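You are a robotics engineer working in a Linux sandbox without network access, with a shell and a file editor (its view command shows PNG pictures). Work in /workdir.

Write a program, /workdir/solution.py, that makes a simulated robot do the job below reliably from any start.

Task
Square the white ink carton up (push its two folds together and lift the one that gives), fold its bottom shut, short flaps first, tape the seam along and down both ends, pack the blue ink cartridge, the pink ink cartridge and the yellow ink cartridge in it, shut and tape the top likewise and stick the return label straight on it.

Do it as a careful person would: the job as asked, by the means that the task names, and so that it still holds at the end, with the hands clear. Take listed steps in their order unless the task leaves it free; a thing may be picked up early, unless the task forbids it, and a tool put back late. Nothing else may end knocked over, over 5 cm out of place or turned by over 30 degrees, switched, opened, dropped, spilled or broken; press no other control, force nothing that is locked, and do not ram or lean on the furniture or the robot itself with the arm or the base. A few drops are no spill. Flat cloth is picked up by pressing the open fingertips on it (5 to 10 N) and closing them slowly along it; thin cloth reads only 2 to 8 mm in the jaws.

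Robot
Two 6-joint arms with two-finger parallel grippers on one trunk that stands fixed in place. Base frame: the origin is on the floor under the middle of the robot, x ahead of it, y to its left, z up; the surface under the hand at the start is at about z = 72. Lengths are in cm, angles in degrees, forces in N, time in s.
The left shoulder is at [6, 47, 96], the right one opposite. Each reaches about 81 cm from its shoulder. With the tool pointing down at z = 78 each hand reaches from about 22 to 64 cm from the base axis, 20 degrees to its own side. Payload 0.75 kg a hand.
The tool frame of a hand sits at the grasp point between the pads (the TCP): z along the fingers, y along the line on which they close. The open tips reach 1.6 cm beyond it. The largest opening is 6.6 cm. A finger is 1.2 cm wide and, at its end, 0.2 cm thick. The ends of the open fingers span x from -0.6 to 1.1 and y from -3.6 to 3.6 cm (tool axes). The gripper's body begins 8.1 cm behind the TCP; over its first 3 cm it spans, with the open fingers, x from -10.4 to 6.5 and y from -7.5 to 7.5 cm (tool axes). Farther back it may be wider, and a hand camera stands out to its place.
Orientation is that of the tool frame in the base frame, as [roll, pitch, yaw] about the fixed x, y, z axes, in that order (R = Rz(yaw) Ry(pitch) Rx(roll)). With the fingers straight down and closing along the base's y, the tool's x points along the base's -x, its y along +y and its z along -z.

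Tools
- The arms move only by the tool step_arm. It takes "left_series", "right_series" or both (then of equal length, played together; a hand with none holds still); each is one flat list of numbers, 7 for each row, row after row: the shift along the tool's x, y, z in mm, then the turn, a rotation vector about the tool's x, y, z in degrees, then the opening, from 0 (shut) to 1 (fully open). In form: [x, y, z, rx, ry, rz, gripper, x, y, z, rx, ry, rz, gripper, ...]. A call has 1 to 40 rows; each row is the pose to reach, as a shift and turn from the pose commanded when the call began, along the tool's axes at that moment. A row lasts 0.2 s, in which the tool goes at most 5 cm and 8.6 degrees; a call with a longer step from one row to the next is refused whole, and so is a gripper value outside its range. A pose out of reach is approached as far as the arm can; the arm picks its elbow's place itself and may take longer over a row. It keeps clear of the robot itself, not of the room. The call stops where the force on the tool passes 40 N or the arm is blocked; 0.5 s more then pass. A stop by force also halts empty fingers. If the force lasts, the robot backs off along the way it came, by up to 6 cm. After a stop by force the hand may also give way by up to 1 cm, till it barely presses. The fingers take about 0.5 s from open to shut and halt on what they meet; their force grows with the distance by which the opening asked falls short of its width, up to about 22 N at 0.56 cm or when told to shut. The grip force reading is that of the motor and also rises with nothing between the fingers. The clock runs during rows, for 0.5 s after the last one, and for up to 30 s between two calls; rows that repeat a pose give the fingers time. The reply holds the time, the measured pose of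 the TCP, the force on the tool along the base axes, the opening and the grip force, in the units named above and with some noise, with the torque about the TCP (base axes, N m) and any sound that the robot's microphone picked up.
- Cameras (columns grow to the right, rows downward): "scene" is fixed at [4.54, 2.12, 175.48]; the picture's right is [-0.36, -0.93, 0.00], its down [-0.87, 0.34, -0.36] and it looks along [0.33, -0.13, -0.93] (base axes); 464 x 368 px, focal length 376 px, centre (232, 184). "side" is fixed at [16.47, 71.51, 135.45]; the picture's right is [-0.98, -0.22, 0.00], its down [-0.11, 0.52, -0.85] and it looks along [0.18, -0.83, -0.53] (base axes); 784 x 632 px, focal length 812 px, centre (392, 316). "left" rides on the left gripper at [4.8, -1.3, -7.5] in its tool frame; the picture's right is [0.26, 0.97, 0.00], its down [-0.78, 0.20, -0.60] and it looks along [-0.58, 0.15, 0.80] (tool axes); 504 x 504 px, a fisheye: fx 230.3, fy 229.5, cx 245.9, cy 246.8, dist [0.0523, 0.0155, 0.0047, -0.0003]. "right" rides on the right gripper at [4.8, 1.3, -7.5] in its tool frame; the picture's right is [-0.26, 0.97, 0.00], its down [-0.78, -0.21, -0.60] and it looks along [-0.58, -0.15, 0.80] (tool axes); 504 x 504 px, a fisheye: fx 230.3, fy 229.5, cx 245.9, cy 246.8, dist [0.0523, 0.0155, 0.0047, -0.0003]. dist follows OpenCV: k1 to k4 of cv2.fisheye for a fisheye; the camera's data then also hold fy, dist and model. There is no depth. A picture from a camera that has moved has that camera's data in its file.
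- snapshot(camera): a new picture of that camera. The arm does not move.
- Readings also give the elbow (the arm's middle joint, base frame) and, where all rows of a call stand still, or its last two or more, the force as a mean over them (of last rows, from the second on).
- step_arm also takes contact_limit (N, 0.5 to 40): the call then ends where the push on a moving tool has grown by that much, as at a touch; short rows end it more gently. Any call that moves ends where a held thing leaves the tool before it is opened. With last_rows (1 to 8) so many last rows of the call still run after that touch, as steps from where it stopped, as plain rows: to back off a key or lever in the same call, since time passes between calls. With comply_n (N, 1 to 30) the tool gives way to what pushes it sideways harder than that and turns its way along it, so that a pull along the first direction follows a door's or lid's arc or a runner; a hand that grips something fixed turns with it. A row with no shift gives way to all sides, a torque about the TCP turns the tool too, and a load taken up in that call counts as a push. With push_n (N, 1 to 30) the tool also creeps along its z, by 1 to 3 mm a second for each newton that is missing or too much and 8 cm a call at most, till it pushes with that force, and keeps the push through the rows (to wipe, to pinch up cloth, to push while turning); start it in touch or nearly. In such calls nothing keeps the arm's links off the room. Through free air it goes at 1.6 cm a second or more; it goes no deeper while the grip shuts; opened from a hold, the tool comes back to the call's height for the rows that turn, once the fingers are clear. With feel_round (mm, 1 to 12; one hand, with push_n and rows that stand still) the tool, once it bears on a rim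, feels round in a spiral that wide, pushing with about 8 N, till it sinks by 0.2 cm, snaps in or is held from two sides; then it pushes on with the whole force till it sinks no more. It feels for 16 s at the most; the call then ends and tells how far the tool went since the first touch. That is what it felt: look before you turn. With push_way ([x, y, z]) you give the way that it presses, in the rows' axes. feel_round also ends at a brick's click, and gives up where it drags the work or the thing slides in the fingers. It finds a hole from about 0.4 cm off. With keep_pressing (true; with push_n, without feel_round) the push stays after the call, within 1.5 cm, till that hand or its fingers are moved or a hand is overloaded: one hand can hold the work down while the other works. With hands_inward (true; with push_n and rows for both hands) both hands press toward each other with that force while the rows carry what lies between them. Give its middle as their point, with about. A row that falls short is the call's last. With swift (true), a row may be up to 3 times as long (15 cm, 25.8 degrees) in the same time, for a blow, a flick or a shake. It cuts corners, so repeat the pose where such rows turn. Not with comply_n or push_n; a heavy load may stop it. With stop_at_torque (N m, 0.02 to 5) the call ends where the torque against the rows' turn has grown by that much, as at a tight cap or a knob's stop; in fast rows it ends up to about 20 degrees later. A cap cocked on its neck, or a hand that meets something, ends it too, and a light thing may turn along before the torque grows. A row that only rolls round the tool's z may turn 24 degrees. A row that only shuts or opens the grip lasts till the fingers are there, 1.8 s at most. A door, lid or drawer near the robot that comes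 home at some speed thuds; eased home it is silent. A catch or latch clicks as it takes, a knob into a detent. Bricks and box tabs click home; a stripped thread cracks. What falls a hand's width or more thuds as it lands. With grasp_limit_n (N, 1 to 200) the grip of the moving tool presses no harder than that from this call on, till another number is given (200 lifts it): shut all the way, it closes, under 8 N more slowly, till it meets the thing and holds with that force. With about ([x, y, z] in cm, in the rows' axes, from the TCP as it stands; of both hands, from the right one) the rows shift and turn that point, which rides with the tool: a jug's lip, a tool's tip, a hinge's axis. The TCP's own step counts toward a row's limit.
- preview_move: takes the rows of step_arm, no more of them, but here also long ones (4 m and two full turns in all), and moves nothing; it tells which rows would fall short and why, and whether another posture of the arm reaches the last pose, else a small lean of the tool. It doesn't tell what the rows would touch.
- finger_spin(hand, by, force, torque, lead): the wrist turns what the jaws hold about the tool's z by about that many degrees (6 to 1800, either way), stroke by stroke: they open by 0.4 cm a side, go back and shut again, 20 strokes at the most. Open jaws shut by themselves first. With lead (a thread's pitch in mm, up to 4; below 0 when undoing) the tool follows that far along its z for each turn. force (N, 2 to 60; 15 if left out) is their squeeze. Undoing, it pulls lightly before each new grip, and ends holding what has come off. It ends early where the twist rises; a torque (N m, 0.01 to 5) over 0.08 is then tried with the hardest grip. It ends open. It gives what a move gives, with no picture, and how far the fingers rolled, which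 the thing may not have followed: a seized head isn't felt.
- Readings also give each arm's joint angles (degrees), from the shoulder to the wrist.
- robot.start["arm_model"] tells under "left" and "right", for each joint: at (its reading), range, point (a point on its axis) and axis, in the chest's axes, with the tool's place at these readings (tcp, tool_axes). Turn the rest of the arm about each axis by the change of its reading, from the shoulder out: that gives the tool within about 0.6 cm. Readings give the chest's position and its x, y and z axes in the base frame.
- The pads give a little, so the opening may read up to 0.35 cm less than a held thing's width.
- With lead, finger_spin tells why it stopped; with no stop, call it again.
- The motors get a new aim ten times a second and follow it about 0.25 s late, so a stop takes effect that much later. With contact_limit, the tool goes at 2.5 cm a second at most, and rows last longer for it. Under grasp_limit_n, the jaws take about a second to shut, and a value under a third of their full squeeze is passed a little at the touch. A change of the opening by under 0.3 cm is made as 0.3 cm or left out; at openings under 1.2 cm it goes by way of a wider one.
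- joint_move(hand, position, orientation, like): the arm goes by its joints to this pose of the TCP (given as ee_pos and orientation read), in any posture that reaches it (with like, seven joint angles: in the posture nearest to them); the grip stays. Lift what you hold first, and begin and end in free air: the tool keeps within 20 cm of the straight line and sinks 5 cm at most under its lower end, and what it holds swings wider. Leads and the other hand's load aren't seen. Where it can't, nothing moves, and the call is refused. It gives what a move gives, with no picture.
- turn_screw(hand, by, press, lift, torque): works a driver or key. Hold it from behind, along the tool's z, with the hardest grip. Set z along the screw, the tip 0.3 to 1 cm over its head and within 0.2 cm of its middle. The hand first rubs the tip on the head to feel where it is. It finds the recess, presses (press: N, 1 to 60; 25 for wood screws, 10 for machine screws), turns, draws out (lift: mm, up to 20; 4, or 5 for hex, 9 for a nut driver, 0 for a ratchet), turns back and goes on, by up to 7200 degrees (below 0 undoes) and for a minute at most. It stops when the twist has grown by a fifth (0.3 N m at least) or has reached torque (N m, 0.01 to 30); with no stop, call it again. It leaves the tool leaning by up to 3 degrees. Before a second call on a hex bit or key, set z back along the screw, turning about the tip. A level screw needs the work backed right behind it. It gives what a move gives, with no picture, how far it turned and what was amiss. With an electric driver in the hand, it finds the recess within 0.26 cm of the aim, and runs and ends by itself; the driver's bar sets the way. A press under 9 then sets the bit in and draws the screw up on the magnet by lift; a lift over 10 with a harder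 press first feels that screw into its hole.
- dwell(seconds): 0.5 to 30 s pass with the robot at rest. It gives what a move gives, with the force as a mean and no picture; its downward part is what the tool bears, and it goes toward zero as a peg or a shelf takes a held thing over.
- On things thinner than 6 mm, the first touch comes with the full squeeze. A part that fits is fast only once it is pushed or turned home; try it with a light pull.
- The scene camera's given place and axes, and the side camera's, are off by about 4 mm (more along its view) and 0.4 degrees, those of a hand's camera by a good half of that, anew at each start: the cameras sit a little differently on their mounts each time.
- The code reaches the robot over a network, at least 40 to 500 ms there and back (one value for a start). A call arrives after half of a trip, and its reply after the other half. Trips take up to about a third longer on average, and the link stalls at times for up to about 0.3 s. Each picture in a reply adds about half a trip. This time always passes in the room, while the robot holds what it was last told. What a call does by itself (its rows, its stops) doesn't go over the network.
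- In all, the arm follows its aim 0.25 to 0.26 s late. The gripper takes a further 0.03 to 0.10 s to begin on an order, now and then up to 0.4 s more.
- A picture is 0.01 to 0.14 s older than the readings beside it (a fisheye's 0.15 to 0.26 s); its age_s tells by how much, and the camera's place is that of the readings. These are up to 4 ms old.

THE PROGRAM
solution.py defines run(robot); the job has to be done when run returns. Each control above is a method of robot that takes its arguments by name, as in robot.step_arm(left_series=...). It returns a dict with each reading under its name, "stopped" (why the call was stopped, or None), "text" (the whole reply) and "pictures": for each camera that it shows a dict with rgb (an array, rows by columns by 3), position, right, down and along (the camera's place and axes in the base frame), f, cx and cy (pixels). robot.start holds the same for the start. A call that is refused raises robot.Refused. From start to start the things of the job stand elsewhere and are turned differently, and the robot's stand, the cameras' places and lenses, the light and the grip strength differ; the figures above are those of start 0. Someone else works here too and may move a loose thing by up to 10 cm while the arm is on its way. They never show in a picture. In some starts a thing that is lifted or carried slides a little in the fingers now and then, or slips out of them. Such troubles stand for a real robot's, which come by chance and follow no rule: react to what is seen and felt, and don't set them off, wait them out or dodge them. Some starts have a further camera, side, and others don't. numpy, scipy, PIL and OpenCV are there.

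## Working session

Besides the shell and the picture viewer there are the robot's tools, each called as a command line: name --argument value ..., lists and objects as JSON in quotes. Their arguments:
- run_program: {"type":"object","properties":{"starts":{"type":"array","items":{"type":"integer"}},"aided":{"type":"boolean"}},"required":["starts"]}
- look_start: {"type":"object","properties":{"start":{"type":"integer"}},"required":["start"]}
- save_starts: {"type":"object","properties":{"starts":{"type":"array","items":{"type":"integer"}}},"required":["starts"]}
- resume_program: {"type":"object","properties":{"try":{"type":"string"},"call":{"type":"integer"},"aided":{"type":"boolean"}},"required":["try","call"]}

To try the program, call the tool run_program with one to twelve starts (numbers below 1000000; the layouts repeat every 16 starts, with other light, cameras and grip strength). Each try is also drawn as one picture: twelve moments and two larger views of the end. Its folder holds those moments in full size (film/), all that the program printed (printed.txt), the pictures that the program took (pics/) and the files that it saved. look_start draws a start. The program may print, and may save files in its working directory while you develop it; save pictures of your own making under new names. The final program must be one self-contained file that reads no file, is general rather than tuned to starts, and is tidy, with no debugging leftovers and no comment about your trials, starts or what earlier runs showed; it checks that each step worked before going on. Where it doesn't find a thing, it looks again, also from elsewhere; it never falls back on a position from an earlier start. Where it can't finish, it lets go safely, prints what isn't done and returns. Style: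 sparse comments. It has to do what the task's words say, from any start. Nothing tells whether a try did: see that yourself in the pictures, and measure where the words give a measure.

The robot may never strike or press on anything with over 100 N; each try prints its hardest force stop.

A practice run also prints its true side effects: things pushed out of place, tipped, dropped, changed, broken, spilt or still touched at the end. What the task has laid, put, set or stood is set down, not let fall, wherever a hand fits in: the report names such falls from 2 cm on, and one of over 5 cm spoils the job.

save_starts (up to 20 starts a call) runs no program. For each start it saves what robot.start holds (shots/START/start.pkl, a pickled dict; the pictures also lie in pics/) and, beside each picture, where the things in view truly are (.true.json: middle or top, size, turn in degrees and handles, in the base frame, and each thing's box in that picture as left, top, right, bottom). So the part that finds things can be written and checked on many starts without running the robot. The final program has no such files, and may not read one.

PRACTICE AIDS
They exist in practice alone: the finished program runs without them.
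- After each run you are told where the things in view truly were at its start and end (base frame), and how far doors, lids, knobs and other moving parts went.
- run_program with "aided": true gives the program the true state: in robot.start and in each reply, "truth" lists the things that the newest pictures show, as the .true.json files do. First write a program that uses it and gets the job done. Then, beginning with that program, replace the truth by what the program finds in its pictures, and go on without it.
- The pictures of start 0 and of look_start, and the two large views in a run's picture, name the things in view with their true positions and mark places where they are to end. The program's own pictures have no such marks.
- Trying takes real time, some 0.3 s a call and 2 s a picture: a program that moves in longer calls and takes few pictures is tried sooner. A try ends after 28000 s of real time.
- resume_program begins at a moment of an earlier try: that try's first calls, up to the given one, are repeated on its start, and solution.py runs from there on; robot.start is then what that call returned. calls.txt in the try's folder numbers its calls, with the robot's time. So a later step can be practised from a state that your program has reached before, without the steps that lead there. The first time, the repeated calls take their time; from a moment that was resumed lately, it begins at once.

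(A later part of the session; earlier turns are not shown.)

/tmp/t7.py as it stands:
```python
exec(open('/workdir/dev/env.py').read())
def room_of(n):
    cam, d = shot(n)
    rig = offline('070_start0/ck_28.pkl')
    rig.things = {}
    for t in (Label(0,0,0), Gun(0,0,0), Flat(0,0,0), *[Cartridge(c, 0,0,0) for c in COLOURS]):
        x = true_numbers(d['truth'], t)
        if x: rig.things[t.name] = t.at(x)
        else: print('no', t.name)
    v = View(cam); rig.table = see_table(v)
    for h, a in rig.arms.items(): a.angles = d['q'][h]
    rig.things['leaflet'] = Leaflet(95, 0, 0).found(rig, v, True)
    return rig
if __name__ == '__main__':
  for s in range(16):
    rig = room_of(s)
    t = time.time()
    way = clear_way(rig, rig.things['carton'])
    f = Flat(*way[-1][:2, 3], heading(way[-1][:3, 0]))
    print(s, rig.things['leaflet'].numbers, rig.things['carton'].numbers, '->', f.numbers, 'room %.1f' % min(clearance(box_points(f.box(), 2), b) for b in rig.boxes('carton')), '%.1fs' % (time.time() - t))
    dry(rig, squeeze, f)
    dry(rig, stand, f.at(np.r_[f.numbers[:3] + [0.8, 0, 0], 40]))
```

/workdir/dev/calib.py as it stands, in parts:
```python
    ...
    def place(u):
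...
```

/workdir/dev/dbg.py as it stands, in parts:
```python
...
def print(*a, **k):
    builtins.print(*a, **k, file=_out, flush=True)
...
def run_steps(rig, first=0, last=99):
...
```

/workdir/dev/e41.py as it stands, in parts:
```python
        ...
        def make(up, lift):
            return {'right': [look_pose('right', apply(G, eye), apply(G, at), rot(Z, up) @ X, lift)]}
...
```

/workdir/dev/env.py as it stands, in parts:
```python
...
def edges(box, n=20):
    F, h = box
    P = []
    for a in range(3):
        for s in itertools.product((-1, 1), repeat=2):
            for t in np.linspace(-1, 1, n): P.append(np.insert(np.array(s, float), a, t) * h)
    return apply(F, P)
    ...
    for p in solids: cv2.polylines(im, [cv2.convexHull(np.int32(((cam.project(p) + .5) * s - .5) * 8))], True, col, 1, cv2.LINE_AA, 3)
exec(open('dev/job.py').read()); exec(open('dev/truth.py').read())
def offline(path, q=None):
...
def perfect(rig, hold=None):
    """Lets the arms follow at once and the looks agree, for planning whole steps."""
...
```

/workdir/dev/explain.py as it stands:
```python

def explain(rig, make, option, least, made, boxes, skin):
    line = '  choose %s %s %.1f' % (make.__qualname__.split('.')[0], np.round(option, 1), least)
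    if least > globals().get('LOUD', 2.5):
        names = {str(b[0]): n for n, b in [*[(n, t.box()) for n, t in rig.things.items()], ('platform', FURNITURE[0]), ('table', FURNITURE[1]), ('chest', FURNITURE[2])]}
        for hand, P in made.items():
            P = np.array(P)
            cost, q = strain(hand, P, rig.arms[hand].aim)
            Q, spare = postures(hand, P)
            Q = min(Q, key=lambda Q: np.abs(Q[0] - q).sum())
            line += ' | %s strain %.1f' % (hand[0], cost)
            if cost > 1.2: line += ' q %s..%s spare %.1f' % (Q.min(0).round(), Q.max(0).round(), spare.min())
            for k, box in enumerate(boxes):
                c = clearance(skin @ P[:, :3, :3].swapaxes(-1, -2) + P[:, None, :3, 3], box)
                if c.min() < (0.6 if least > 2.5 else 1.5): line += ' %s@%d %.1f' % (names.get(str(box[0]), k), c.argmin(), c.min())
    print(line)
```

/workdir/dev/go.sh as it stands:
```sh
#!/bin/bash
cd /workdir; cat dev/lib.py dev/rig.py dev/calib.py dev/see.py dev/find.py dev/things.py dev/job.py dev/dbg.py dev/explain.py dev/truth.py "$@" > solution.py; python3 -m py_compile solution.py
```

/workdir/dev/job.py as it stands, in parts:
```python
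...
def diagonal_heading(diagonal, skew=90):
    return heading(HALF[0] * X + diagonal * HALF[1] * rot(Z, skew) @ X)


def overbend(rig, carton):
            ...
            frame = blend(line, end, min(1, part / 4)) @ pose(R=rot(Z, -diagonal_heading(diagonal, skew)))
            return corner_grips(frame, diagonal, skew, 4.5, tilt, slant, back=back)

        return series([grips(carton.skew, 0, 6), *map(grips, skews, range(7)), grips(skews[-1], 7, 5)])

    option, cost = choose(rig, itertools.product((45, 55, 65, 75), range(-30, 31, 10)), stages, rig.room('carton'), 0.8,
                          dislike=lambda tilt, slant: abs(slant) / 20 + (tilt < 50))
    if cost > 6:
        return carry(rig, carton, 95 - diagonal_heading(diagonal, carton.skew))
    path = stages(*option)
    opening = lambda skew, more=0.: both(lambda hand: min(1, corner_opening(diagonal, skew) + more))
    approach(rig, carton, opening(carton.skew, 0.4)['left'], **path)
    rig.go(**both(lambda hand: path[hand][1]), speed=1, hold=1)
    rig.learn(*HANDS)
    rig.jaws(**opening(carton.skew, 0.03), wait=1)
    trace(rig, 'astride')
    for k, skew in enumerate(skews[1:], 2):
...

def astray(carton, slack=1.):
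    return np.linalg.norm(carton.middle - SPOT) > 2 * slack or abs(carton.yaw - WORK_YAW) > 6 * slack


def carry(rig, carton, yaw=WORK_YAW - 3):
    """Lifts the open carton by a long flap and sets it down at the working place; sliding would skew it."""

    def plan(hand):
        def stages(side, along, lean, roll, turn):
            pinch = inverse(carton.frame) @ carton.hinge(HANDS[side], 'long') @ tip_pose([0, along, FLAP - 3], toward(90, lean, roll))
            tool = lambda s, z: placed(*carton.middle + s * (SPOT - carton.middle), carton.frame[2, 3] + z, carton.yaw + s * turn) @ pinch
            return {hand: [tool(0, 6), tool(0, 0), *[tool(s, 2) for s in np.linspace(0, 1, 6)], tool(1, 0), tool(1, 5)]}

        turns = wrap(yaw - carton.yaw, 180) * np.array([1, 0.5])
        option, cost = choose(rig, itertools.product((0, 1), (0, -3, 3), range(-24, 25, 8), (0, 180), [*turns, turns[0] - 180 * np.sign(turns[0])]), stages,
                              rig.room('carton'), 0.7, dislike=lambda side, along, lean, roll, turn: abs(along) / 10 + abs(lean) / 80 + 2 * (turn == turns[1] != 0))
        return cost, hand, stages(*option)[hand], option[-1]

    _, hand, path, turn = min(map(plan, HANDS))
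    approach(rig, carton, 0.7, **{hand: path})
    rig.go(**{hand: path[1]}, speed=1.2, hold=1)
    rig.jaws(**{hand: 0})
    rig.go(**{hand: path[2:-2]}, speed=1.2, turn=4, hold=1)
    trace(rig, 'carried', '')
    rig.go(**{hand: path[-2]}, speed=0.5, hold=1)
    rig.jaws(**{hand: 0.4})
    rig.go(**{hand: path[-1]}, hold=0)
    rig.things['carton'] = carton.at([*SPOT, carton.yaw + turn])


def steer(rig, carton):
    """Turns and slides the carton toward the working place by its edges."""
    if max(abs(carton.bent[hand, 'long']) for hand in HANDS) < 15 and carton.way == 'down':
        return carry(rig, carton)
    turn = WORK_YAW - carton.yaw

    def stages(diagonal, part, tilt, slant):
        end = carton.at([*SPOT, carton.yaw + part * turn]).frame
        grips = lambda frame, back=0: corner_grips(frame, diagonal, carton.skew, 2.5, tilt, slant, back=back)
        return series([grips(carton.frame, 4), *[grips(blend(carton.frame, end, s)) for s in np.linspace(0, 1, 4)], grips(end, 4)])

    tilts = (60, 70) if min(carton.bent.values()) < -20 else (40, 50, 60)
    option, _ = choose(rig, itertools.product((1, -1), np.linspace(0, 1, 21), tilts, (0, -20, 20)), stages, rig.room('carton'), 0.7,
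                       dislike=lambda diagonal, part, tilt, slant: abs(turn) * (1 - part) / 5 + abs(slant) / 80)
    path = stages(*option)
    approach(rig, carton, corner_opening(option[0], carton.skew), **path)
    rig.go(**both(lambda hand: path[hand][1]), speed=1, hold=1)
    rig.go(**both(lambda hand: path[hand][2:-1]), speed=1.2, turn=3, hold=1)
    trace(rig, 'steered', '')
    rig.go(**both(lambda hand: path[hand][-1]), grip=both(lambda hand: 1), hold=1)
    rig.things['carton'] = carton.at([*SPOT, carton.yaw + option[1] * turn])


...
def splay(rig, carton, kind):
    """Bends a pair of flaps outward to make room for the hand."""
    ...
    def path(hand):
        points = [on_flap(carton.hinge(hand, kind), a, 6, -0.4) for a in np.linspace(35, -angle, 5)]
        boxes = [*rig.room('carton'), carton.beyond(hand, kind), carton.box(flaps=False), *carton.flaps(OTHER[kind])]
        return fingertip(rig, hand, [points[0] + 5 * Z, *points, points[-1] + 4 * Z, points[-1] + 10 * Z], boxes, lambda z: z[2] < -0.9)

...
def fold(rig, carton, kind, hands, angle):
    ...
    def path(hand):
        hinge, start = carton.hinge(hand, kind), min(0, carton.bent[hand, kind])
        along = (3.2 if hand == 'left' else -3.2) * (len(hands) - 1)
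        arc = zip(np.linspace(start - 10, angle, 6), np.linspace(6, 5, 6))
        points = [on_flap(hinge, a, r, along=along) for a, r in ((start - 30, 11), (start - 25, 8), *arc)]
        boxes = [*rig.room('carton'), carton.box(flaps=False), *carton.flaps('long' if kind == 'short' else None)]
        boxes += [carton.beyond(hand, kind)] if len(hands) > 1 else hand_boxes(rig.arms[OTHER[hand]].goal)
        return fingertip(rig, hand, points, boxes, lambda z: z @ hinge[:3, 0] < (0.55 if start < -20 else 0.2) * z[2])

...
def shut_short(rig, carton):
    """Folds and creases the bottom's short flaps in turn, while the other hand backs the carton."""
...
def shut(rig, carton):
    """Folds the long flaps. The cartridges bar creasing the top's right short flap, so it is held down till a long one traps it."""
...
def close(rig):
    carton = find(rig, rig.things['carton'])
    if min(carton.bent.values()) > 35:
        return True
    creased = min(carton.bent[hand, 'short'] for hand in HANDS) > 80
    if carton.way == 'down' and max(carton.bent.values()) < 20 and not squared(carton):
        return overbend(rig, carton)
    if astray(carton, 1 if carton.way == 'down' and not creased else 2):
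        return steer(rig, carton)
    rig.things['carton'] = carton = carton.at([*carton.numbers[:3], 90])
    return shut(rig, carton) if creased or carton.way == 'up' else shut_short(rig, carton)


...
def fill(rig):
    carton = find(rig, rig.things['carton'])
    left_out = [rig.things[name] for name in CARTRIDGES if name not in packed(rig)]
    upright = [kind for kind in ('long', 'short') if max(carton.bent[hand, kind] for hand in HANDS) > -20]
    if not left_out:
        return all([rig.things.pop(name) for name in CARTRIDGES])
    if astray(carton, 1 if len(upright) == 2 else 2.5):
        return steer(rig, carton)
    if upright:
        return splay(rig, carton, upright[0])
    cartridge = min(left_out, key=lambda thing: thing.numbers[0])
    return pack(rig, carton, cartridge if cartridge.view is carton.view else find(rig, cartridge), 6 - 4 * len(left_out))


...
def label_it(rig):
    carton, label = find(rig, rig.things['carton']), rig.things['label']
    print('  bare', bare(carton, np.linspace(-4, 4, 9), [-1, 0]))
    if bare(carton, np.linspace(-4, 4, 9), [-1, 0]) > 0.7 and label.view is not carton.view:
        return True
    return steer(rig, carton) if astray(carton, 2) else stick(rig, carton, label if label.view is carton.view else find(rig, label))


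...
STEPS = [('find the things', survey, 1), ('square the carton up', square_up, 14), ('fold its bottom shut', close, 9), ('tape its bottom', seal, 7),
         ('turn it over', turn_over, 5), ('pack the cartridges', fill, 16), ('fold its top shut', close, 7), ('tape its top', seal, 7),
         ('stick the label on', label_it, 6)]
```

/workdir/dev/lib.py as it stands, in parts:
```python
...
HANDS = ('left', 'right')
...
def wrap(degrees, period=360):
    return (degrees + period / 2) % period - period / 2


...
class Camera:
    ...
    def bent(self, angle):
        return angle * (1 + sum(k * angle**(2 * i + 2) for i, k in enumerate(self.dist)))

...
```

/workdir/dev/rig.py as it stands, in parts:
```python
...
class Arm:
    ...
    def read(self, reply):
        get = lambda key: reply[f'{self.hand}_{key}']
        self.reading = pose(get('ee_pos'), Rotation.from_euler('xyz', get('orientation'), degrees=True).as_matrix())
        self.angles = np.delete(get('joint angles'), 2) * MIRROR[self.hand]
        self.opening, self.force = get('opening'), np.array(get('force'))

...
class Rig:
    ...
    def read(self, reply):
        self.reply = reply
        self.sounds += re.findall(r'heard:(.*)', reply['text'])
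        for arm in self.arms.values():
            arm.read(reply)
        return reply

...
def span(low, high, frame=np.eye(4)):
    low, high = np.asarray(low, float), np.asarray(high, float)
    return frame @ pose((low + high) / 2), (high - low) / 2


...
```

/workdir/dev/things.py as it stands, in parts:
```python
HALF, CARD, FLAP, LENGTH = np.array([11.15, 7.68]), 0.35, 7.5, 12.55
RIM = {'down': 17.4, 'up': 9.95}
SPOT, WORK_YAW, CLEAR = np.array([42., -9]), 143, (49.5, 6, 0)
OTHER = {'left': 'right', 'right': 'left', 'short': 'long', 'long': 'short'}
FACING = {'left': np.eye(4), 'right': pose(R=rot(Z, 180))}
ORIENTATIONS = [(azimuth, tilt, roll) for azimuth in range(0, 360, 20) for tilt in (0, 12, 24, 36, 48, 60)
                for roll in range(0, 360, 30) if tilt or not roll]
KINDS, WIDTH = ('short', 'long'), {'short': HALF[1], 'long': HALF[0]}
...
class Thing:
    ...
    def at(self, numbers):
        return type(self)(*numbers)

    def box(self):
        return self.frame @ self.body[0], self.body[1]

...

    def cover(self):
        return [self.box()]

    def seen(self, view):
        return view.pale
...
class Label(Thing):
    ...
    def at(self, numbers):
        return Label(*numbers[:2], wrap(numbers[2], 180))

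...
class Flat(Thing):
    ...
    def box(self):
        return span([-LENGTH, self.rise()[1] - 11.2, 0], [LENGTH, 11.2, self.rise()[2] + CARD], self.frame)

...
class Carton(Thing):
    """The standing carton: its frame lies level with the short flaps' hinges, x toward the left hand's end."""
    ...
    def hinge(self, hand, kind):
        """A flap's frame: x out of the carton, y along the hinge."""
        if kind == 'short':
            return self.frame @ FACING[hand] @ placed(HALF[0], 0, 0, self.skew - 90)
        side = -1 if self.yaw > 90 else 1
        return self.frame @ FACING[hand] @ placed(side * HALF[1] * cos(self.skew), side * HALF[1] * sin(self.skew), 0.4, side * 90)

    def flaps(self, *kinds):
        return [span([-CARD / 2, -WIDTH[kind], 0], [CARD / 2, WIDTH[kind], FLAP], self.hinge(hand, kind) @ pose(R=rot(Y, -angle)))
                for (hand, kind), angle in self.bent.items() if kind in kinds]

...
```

```bash
cd /workdir; python3 - <<'EOF'
s = open('dev/job.py').read()
def sub(a, b, n=1):
    global s
    assert s.count(a) >= 1, a
    s = s.replace(a, b)
sub('''def astray(carton, slack=1.):
    return np.linalg.norm(carton.middle - SPOT) > 2 * slack or abs(carton.yaw - WORK_YAW) > 6 * slack''',
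'''def astray(carton, place=WORKING, slack=1.):
    return np.linalg.norm(carton.middle - place[:2]) > 2 * slack or abs(carton.yaw - place[2]) > 6 * slack''')
sub("def carry(rig, carton, yaw=WORK_YAW - 3):", "def carry(rig, carton, place):")
sub("sets it down at the working place; sliding", "sets it down at a place; sliding")
sub("carton.middle + s * (SPOT - carton.middle)", "carton.middle + s * (place[:2] - carton.middle)")
sub("wrap(yaw - carton.yaw, 180)", "wrap(place[2] - carton.yaw, 180)")
sub("carton.at([*SPOT, carton.yaw + turn])", "carton.at([*place[:2], carton.yaw + turn])")
sub("return carry(rig, carton, 95 - diagonal_heading(diagonal, carton.skew))", "return carry(rig, carton, [*SPOT, 95 - diagonal_heading(diagonal, carton.skew)])")
sub('''def steer(rig, carton):
    """Turns and slides the carton toward the working place by its edges."""
    if max(abs(carton.bent[hand, 'long']) for hand in HANDS) < 15 and carton.way == 'down':
        return carry(rig, carton)
    turn = WORK_YAW - carton.yaw''', '''def steer(rig, carton, place=WORKING):
    """Turns and slides the carton toward a place by its edges."""
    turn = place[2] - carton.yaw''')
sub("end = carton.at([*SPOT, carton.yaw + part * turn]).frame", "end = carton.at([*place[:2], carton.yaw + part * turn]).frame")
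sub("carton.at([*SPOT, carton.yaw + option[1] * turn])", "carton.at([*place[:2], carton.yaw + option[1] * turn])")
sub('''    if astray(carton, 1 if carton.way == 'down' and not creased else 2):
        return steer(rig, carton)
''', '''    if carton.way == 'down' and astray(carton, FOLDING, 1.5):
        return carry(rig, carton, FOLDING)
    if carton.way == 'up' and astray(carton, slack=1.3):
        return steer(rig, carton)
''')
sub("astray(carton, 1 if len(upright) == 2 else 2.5)", "astray(carton, slack=1 if len(upright) == 2 else 2.5)")
sub("astray(carton, 2) else stick", "astray(carton, slack=2) else stick")
sub("boxes = [*rig.room('carton'), carton.box(flaps=False), *carton.flaps('long' if kind == 'short' else None)]",
    "boxes = [*rig.room('carton'), *(carton.cover() if kind == 'long' else carton.cover()[:4] + carton.flaps('long'))]")
sub("(carton.cover() if kind == 'long' else carton.cover()[:4] + carton.flaps('long'))", "([carton.box(flaps=False)] if kind == 'long' else carton.walls() + carton.flaps('long'))")
sub("(0.55 if start < -20 else 0.2)", "(0.47 if start < -20 else 0.2)")
open('dev/job.py', 'w').write(s)
s = open('dev/things.py').read()
sub("SPOT, WORK_YAW, CLEAR = np.array([42., -9]), 143, (49.5, 6, 0)", "WORKING, FOLDING, CLEAR = np.array([[42., -9, 143], [39, -6, 130], [49.5, 6, 0]])\nSPOT = WORKING[:2]")
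sub('''    def cover(self):
        walls = [span([-CARD / 2, -WIDTH[kind], -RIM[self.way]], [CARD / 2, WIDTH[kind], 0], self.hinge(hand, kind)) for hand, kind in self.bent]
        return walls + self.flaps(*KINDS)
''', '''    def walls(self):
        return [span([-CARD / 2, -WIDTH[kind], -RIM[self.way]], [CARD / 2, WIDTH[kind], 0], self.hinge(hand, kind)) for hand, kind in self.bent]

    def cover(self):
        return self.walls() + self.flaps(*KINDS)
''')
sub("for azimuth in range(0, 360, 20) for tilt in (0, 12, 24, 36, 48, 60)", "for azimuth in range(0, 360, 15) for tilt in (0, 13, 22, 31, 40, 50, 60)")
open('dev/things.py', 'w').write(s)
EOF
cat > /tmp/t8.py <<'EOF'
exec(open('/tmp/t7.py').read().split("if __name__")[0])
out = []
def explain(rig, make, option, least, made, boxes, skin): out.append('%s %s %.1f' % (make.__qualname__[:3], ','.join('%d' % v for v in option), least))
room = room_of(0)
def flush(): print(' | '.join(out)); out.clear()
for d in ([0,0,0],[2,-2,7],[-2,1,-7]):
    rig = perfect(room)
    print('==', d); t = time.time()
    c = rig.things['carton'] = Carton('down', *FOLDING + d, 90)
    shut_short(rig, c)
    shut(rig, c)
    steer(rig, c)
    flush()
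    c = rig.things['carton'] = Carton('up', *WORKING + d, 90)
    splay(rig, c, 'long'); splay(rig, c, 'short')
    shut(rig, c)
    flush(); print(time.time() - t)
rig = perfect(room)
carry(rig, Carton('down', 41, -8, 67, 95), FOLDING); flush()
EOF
python3 /tmp/t8.py 2>&1 | cut -c1-260
```

```text
== [0, 0, 0]
pin 0,0,180 0.5 | pin 0,8,0 0.3 | fin 300,13,270 0.3 | cre 90,8,2 1.0 | fin 120,13,120 0.8 | cre 90,8,2 0.6 | pin 0,0,180 0.8 | fin 270,40,270 0.5 | fin 60,31,300 0.3 | ste -1,1,40,0 0.4
fin 300,22,210 5.3 | fin 60,22,150 0.4 | fin 285,22,210 0.2 | fin 60,22,120 0.2 | fin 270,40,300 1.9 | fin 120,31,210 1.7 | cre 110,16,1 0.7 | fin 285,40,0 0.5 | fin 105,40,180 0.6
5.808021545410156
== [2, -2, 7]
pin 0,16,0 0.8 | pin 0,8,0 0.4 | fin 315,31,300 0.6 | cre 100,8,2 1.6 | fin 105,22,150 1.6 | cre 90,8,2 0.6 | pin 0,0,180 0.8 | fin 285,40,270 0.7 | fin 60,31,300 0.3 | ste -1,1,40,0 0.4
  cross left
  cross left
fin 300,22,210 13.3 | fin 75,22,150 0.4 | fin 300,22,240 0.5 | fin 60,22,120 0.3 | fin 270,50,330 3.8 | fin 90,50,240 4.0 | cre 110,16,1 1.5 | fin 285,40,0 0.7 | fin 105,40,180 0.5
5.433824777603149
== [-2, 1, -7]
pin 0,0,0 0.3 | pin 0,0,0 0.2 | fin 315,13,90 0.3 | cre 90,8,2 0.7 | fin 135,13,90 0.3 | cre 90,8,2 0.6 | pin 0,0,180 0.8 | fin 270,40,270 0.6 | fin 90,31,330 0.3 | ste -1,1,40,0 0.4
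fin 285,22,240 3.0 | fin 60,22,240 0.3 | fin 300,13,270 0.1 | fin 75,22,0 0.3 | fin 270,40,270 1.7 | fin 120,31,30 0.5 | cre 100,16,1 0.6 | fin 270,40,0 0.5 | fin 90,40,180 0.7
5.2782371044158936
car 0,-3,24,0,63 1.2 | car 0,0,-8,180,63 0.3
```

```bash
cd /workdir; sed -i 's/lambda z: z\[2\] < -0.9)/lambda z: z[2] < -0.85)/' dev/job.py; cat > /tmp/t8.py <<'EOF'
exec(open('/tmp/t7.py').read().split("if __name__")[0])
out = []
def explain(rig, make, option, least, made, boxes, skin): out.append('%.1f' % least)
room = room_of(0)
def flush(): print(' '.join(out), end=' | '); out.clear()
for p in ([39,-6,130],[40,-7,132],[39,-7,134],[40,-8,135],[40,-6,128],[41,-7,132]):
  print(p)
  for d in ([0,0,0],[1.5,-1.5,5],[-1.5,-1,-5],[-1.5,1.5,5]):
    rig = perfect(room)
    c = rig.things['carton'] = Carton('down', *np.add(p, d), 90)
    shut_short(rig, c)
    shut(rig, c)
    flush()
    c = rig.things['carton'] = Carton('up', *np.add(p, d), 90)
    splay(rig, c, 'long'); splay(rig, c, 'short')
    shut(rig, c)
    flush(); print()
EOF
python3 /tmp/t8.py 2>&1 | grep -v cross | cut -c1-260
```

```text
[39, -6, 130]
0.6 0.4 0.2 0.2 0.8 0.4 0.6 0.5 0.6 | 
0.7 0.3 0.6 1.3 1.3 0.6 0.8 0.6 0.3 | 0.8 0.2 0.2 0.3 1.4 0.6 0.6 0.5 0.7 | 
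0.5 0.2 0.3 1.1 0.2 0.6 0.8 0.5 0.3 | 1.0 1.0 0.1 0.2 0.7 0.2 0.5 0.6 0.6 | 
0.2 0.4 0.2 0.2 3.5 0.5 0.4 0.4 0.5 | 
[40, -7, 132]
0.7 0.3 0.3 1.3 1.0 0.6 0.8 0.6 0.3 | 0.8 0.3 0.2 0.2 1.2 0.5 0.5 0.6 0.6 | 
1.0 0.2 0.2 0.3 1.4 0.9 1.0 0.7 0.6 | 
0.7 0.2 0.3 1.3 0.4 0.6 0.8 0.7 0.3 | 1.1 0.5 0.1 0.2 0.4 0.3 0.6 0.7 0.6 | 
0.4 0.3 0.3 0.7 1.5 0.6 0.8 0.4 0.3 | 0.3 0.4 0.2 0.3 4.0 0.5 0.4 0.3 0.6 | 
[39, -7, 134]
0.6 0.3 0.4 1.0 0.9 0.6 0.8 0.5 0.3 | 0.6 0.3 0.2 0.2 2.1 0.4 0.5 0.5 0.6 | 
0.8 0.3 0.4 1.7 1.4 0.6 0.9 0.4 0.3 | 0.7 0.2 0.1 0.3 1.8 0.8 0.6 0.6 0.6 | 
0.6 0.2 0.3 1.1 0.4 0.6 0.8 0.5 0.3 | 0.7 0.6 0.2 0.2 1.6 0.3 0.5 0.5 0.9 | 
0.2 0.4 0.2 0.2 7.6 0.5 0.5 0.4 0.5 | 
[40, -8, 135]
0.7 0.3 0.6 1.3 1.1 0.6 0.8 0.6 0.3 | 0.8 0.2 0.2 0.3 1.5 0.5 0.6 0.5 0.7 | 
0.9 0.4 0.3 2.6 1.6 0.6 0.9 0.5 0.3 | 0.9 0.2 0.2 0.3 1.7 1.1 0.7 0.5 0.6 | 
0.9 0.5 0.1 0.2 1.2 0.4 0.9 0.6 0.6 | 
0.5 0.3 0.3 0.9 1.4 0.6 0.8 0.4 0.3 | 0.3 0.4 0.2 0.2 5.6 0.7 0.4 0.3 0.6 | 
[40, -6, 128]
0.5 0.3 0.3 1.1 0.9 0.6 0.8 0.7 0.3 | 1.0 0.3 0.2 0.2 0.3 0.4 0.5 0.7 0.6 | 
0.8 0.4 0.5 1.6 1.3 0.6 0.8 0.8 0.2 | 1.3 0.2 0.2 0.3 0.8 0.6 0.7 0.8 0.7 | 
0.5 0.2 0.4 1.1 0.3 0.6 0.8 0.8 0.2 | 1.4 0.7 0.2 0.2 0.3 0.2 0.5 1.1 1.2 | 
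0.3 0.3 0.4 0.7 1.0 0.6 0.8 0.4 0.3 | 0.3 0.4 0.2 0.2 3.0 0.4 0.3 0.4 0.6 | 
[41, -7, 132]
0.7 0.3 0.3 1.4 1.3 0.6 0.8 0.7 0.2 | 1.0 0.2 0.2 0.3 0.8 0.5 0.7 0.7 0.7 | 
0.9 0.4 0.4 2.4 2.0 0.6 0.9 0.8 0.3 | 1.2 0.2 0.2 0.3 0.8 1.1 0.8 0.8 0.6 | 
0.8 0.3 0.3 1.4 0.6 0.6 0.8 0.8 0.4 | 2.0 0.4 0.2 0.2 0.4 0.3 0.6 0.9 0.6 | 
0.5 0.4 0.3 0.8 1.6 0.6 0.8 0.4 0.3 | 0.4 0.3 0.2 0.2 2.8 0.7 0.4 0.4 0.6 | 
```

```bash
cd /workdir; python3 - <<'EOF'
s = open('dev/job.py').read()
def sub(a, b):
    global s
    assert s.count(a) >= 1, a
    s = s.replace(a, b)
sub('''    if carton.way == 'down' and astray(carton, FOLDING, 1.5):
        return carry(rig, carton, FOLDING)
    if carton.way == 'up' and astray(carton, slack=1.3):
        return steer(rig, carton)
''', '''    if astray(carton, FOLDING, 1.3):
        return (carry if carton.way == 'down' else steer)(rig, carton, FOLDING)
''')
sub('''    if astray(carton, slack=1 if len(upright) == 2 else 2.5):
        return steer(rig, carton)''', '''    if astray(carton, FOLDING, 1 if len(upright) == 2 else 2.5):
        return steer(rig, carton, FOLDING)''')
open('dev/job.py', 'w').write(s)
s = open('dev/things.py').read()
sub("[39, -6, 130]", "[40, -6.5, 128]")
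open('dev/things.py', 'w').write(s)
EOF
cat > dev/e51.py <<'EOF'
def run(robot):
    for k, n in ((1, 8), (2, 6), (3, 4), (4, 3), (5, 9), (6, 4), (7, 4), (8, 3)):
        STEPS[k] = (*STEPS[k][:2], n)
    run_steps(Rig(robot), 0, 8)
EOF
bash dev/go.sh dev/e51.py
```

```text
(no output)
```

run_program --starts '[0,9,2]' --aided true

```text
start 0: the program ran to its end; ended at 1408 s after 695 calls; force stops 0; side effects: none; picture: runs/078_start0/film.png
truly, at the start (base frame, cm): white ink carton middle [37.8, 0.0, 72.2], turned -90.0 degrees; blue ink cartridge middle [24.3, -34.0, 74.6], turned 3.0 degrees; white ink carton inside top [33.3, 0.0, 79.8], turned -90.0 degrees; pink ink cartridge middle [45.3, -34.6, 74.6], turned -123.0 degrees; yellow ink cartridge middle [35.0, -33.7, 74.6], turned 21.0 degrees; return label middle [45.3, 25.5, 79.5], turned -90.0 degrees; white ink carton left wall middle [37.8, 3.5, 72.8], turned to 2.0 degrees (shut 90.0, open 0.0); white ink carton left bottom flap middle [29.3, 3.5, 72.8], turned to 0.0 degrees (shut 90.0, open 0.0); white ink carton front bottom flap middle [28.9, 0.0, 72.2], turned to 0.0 degrees (shut 90.0, open 0.0); white ink carton left top flap middle [46.3, 3.5, 72.8], turned to 0.0 degrees (shut 90.0, open 0.0); blue tape gun middle [41.2, -47.3, 74.9], turned -2.0 degrees; white ink carton front top flap middle [46.7, 0.0, 72.2], turned to 0.0 degrees (shut 90.0, open 0.0); white ink carton right bottom flap middle [29.3, -18.5, 72.4], turned to -0.0 degrees (shut 90.0, open 0.0); white ink carton back wall middle [37.8, -15.0, 73.1], turned to 178.0 degrees (shut 90.0, open 0.0); white ink carton back bottom flap middle [28.9, -15.0, 73.1], turned to 0.0 degrees (shut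 90.0, open 0.0); label feeder middle [47.9, 25.5, 75.7], turned -90.0 degrees
truly, at the end (base frame, cm): white ink carton middle [37.4, -14.1, 84.6], turned -36.0 degrees; blue ink cartridge middle [24.3, -34.0, 74.6], turned 3.0 degrees; white ink carton inside top [41.8, -7.9, 89.1], turned -36.0 degrees; pink ink cartridge middle [45.4, -34.5, 74.6], turned -121.0 degrees; yellow ink cartridge middle [35.0, -33.7, 74.6], turned 21.0 degrees; return label middle [45.3, 25.5, 79.5], turned -90.0 degrees; white ink carton back bottom flap middle [44.1, -4.7, 89.7], turned to 90.4 degrees (shut 90.0, open 0.0); blue tape gun middle [41.2, -46.4, 74.9], turned 9.0 degrees; white ink carton left bottom flap middle [35.8, -3.6, 88.9], turned to 96.7 degrees (shut 90.0, open 0.0); white ink carton front bottom flap middle [39.6, -11.0, 89.7], turned to 90.2 degrees (shut 90.0, open 0.0); white ink carton back wall middle [46.3, -1.6, 84.6], turned to 90.0 degrees (shut 90.0, open 0.0); white ink carton right bottom flap middle [47.8, -12.1, 89.2], turned to 91.5 degrees (shut 90.0, open 0.0); white ink carton left wall middle [32.7, -1.4, 84.6], turned to 90.0 degrees (shut 90.0, open 0.0); white ink carton back top flap middle [46.2, -1.7, 75.8], turned to 1.7 degrees (shut 90.0, open 0.0); white ink carton left top flap middle [32.7, -1.4, 76.2], turned to 0.0 degrees (shut 90.0, open 0.0); white ink carton front top flap middle [37.4, -14.1, 75.8], turned to -0.2 degrees (shut 90.0, open 0.0)
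truly, parts that move: white ink carton left wall turns from 90 (shut) to 0 (open) degrees: 2 at the start, 2 to 132 on the way, 90 at the end; white ink carton left bottom flap turns from 90 (shut) to 0 (open) degrees: 0 at the start, -0.4 to 161.5 on the way, 96.7 at the end; white ink carton front bottom flap turns from 90 (shut) to 0 (open) degrees: 0 at the start, -2.1 to 90.5 on the way, 90.2 at the end; white ink carton left top flap turns from 90 (shut) to 0 (open) degrees: 0 at the start, 0 to 0 on the way, 0 at the end; white ink carton front top flap turns from 90 (shut) to 0 (open) degrees: 0 at the start, -1.2 to 3.8 on the way, -0.2 at the end; white ink carton right bottom flap turns from 90 (shut) to 0 (open) degrees: -0 at the start, -0.5 to 152 on the way, 91.5 at the end; white ink carton back wall turns from 90 (shut) to 0 (open) degrees: 178 at the start, 48 to 178 on the way, 90 at the end; white ink carton back bottom flap turns from 90 (shut) to 0 (open) degrees: 0 at the start, -1.8 to 90.4 on the way, 90.4 at the end

start 9: the program ran to its end; ended at 595 s after 236 calls; force stops 0; side effects: none; picture: runs/078_start9/film.png
truly, at the start (base frame, cm): white ink carton middle [46.0, 0.5, 72.2], turned -110.0 degrees; blue ink cartridge middle [36.4, -32.3, 74.6], turned 18.0 degrees; white ink carton inside top [41.8, 2.0, 79.8], turned -110.0 degrees; pink ink cartridge middle [63.5, -29.2, 74.6], turned -27.0 degrees; yellow ink cartridge middle [44.2, -31.6, 74.6], turned 2.0 degrees; return label middle [59.1, 26.6, 79.5], turned -58.0 degrees; white ink carton left bottom flap middle [39.2, 6.7, 72.8], turned to 0.0 degrees (shut 90.0, open 0.0); white ink carton front bottom flap middle [37.7, 3.5, 72.2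], turned to 0.0 degrees (shut 90.0, open 0.0); white ink carton left wall middle [47.2, 3.8, 72.8], turned to 2.0 degrees (shut 90.0, open 0.0); white ink carton back wall middle [41.0, -13.6, 73.1], turned to 178.0 degrees (shut 90.0, open 0.0); white ink carton back top flap middle [49.3, -16.6, 73.1], turned to 0.0 degrees (shut 90.0, open 0.0); white ink carton back bottom flap middle [32.6, -10.6, 73.1], turned to 0.0 degrees (shut 90.0, open 0.0); white ink carton left top flap middle [55.2, 1.0, 72.8], turned to 0.0 degrees (shut 90.0, open 0.0); white ink carton front top flap middle [54.4, -2.5, 72.2], turned to 0.0 degrees (shut 90.0, open 0.0); blue tape gun middle [62.7, -45.0, 74.9], turned -3.0 degrees; label feeder middle [61.3, 28.0, 75.7], turned -58.0 degrees
truly, at the end (base frame, cm): white ink carton middle [38.2, -14.8, 84.6], turned -34.0 degrees; blue ink cartridge middle [36.4, -32.3, 74.6], turned 18.0 degrees; white ink carton inside top [42.5, -8.4, 89.1], turned -34.0 degrees; pink ink cartridge middle [61.5, -22.6, 74.6], turned -74.0 degrees; yellow ink cartridge middle [44.2, -31.6, 74.6], turned 2.0 degrees; return label middle [59.1, 26.6, 79.5], turned -58.0 degrees; white ink carton front bottom flap middle [39.9, -12.2, 92.0], turned to 53.1 degrees (shut 90.0, open 0.0); white ink carton right wall middle [52.0, -14.9, 84.6], turned to 87.4 degrees (shut 90.0, open 0.0); white ink carton left bottom flap middle [36.5, -4.6, 89.3], turned to 90.0 degrees (shut 90.0, open 0.0); white ink carton back bottom flap middle [45.6, -5.0, 92.0], turned to 53.3 degrees (shut 90.0, open 0.0); white ink carton right bottom flap middle [48.9, -12.6, 89.1], turned to 93.5 degrees (shut 90.0, open 0.0); white ink carton right top flap middle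 [52.0, -14.9, 76.2], turned to 0.5 degrees (shut 90.0, open 0.0); white ink carton left wall middle [33.5, -2.3, 84.6], turned to 87.4 degrees (shut 90.0, open 0.0); white ink carton back wall middle [47.3, -2.4, 84.6], turned to 92.6 degrees (shut 90.0, open 0.0); white ink carton front top flap middle [38.1, -14.8, 75.8], turned to -0.7 degrees (shut 90.0, open 0.0); blue tape gun middle [59.8, -27.7, 76.9], turned -10.0 degrees
truly, parts that move: white ink carton left bottom flap turns from 90 (shut) to 0 (open) degrees: 0 at the start, -0.1 to 158.1 on the way, 90 at the end; white ink carton front bottom flap turns from 90 (shut) to 0 (open) degrees: 0 at the start, -2 to 90.2 on the way, 53.1 at the end; white ink carton left wall turns from 90 (shut) to 0 (open) degrees: 2 at the start, 2 to 132 on the way, 87.4 at the end; white ink carton back wall turns from 90 (shut) to 0 (open) degrees: 178 at the start, 48 to 178 on the way, 92.6 at the end; white ink carton back top flap turns from 90 (shut) to 0 (open) degrees: 0 at the start, -2.3 to 2.9 on the way, 2.4 at the end; white ink carton back bottom flap turns from 90 (shut) to 0 (open) degrees: 0 at the start, -2.3 to 90.3 on the way, 53.3 at the end; white ink carton left top flap turns from 90 (shut) to 0 (open) degrees: 0 at the start, 0 to 0 on the way, 0 at the end; white ink carton front top flap turns from 90 (shut) to 0 (open) degrees: 0 at the start, -4.9 to 3.7 on the way, -0.7 at the end

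start 2: the program ran to its end; ended at 509 s after 220 calls; force stops 0; side effects: none; picture: runs/078_start2/film.png
truly, at the start (base frame, cm): white ink carton middle [42.8, 0.0, 72.2], turned -90.0 degrees; blue ink cartridge middle [35.4, -32.3, 74.6], turned -170.0 degrees; white ink carton inside top [38.3, 0.0, 79.8], turned -90.0 degrees; pink ink cartridge middle [52.5, -31.2, 74.6], turned -60.0 degrees; yellow ink cartridge middle [42.7, -34.0, 74.6], turned 2.0 degrees; return label middle [50.3, 25.5, 79.5], turned -90.0 degrees; white ink carton left bottom flap middle [34.3, 3.5, 72.8], turned to 0.0 degrees (shut 90.0, open 0.0); white ink carton front bottom flap middle [33.9, 0.0, 72.2], turned to 0.0 degrees (shut 90.0, open 0.0); white ink carton left wall middle [42.8, 3.5, 72.8], turned to 2.0 degrees (shut 90.0, open 0.0); white ink carton left top flap middle [51.3, 3.5, 72.8], turned to 0.0 degrees (shut 90.0, open 0.0); white ink carton front top flap middle [51.7, 0.0, 72.2], turned to 0.0 degrees (shut 90.0, open 0.0); white ink carton back bottom flap middle [33.9, -15.0, 73.1], turned to 0.0 degrees (shut 90.0, open 0.0); white ink carton back wall middle [42.8, -15.0, 73.1], turned to 178.0 degrees (shut 90.0, open 0.0); blue tape gun middle [46.2, -47.3, 74.9], turned -2.0 degrees; white ink carton back top flap middle [51.7, -15.0, 73.1], turned to 0.0 degrees (shut 90.0, open 0.0); label feeder middle [52.9, 25.5, 75.7], turned -90.0 degrees
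truly, at the end (base frame, cm): white ink carton middle [33.2, -10.8, 84.6], turned -52.0 degrees; blue ink cartridge middle [35.4, -32.3, 74.6], turned -170.0 degrees; white ink carton inside top [39.3, -6.1, 89.1], turned -52.0 degrees; pink ink cartridge middle [52.5, -31.2, 74.6], turned -60.0 degrees; yellow ink cartridge middle [42.7, -34.0, 74.6], turned 2.0 degrees; return label middle [50.3, 25.5, 79.5], turned -90.0 degrees; white ink carton front bottom flap middle [33.2, -10.8, 93.5], turned to -0.1 degrees (shut 90.0, open 0.0); white ink carton back bottom flap middle [43.4, -3.8, 92.0], turned to 52.9 degrees (shut 90.0, open 0.0); white ink carton left bottom flap middle [34.9, -0.6, 88.8], turned to 97.1 degrees (shut 90.0, open 0.0); white ink carton right bottom flap middle [44.2, -12.1, 89.1], turned to 93.9 degrees (shut 90.0, open 0.0); white ink carton left wall middle [32.7, 2.5, 84.6], turned to 87.4 degrees (shut 90.0, open 0.0); white ink carton right wall middle [46.4, -15.2, 84.6], turned to 87.4 degrees (shut 90.0, open 0.0); white ink carton back wall middle [45.8, -1.9, 84.6], turned to 92.6 degrees (shut 90.0, open 0.0); white ink carton front top flap middle [33.2, -10.8, 75.8], turned to -0.2 degrees (shut 90.0, open 0.0); white ink carton right top flap middle [46.3, -15.2, 76.2], turned to 0.3 degrees (shut 90.0, open 0.0); white ink carton left top flap middle [32.7, 2.5, 76.1], turned to -0.3 degrees (shut 90.0, open 0.0)
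truly, parts that move: white ink carton left bottom flap turns from 90 (shut) to 0 (open) degrees: 0 at the start, -0.2 to 163.3 on the way, 97.1 at the end; white ink carton front bottom flap turns from 90 (shut) to 0 (open) degrees: 0 at the start, -2.1 to 13 on the way, -0.1 at the end; white ink carton left wall turns from 90 (shut) to 0 (open) degrees: 2 at the start, 2 to 132.3 on the way, 87.4 at the end; white ink carton left top flap turns from 90 (shut) to 0 (open) degrees: 0 at the start, -0.3 to 0 on the way, -0.3 at the end; white ink carton front top flap turns from 90 (shut) to 0 (open) degrees: 0 at the start, -0.4 to 4.1 on the way, -0.2 at the end; white ink carton back bottom flap turns from 90 (shut) to 0 (open) degrees: 0 at the start, -1.7 to 90.4 on the way, 52.9 at the end; white ink carton back wall turns from 90 (shut) to 0 (open) degrees: 178 at the start, 47.7 to 178 on the way, 92.6 at the end; white ink carton back top flap turns from 90 (shut) to 0 (open) degrees: 0 at the start, 0 to 10.8 on the way, 5.1 at the end
```

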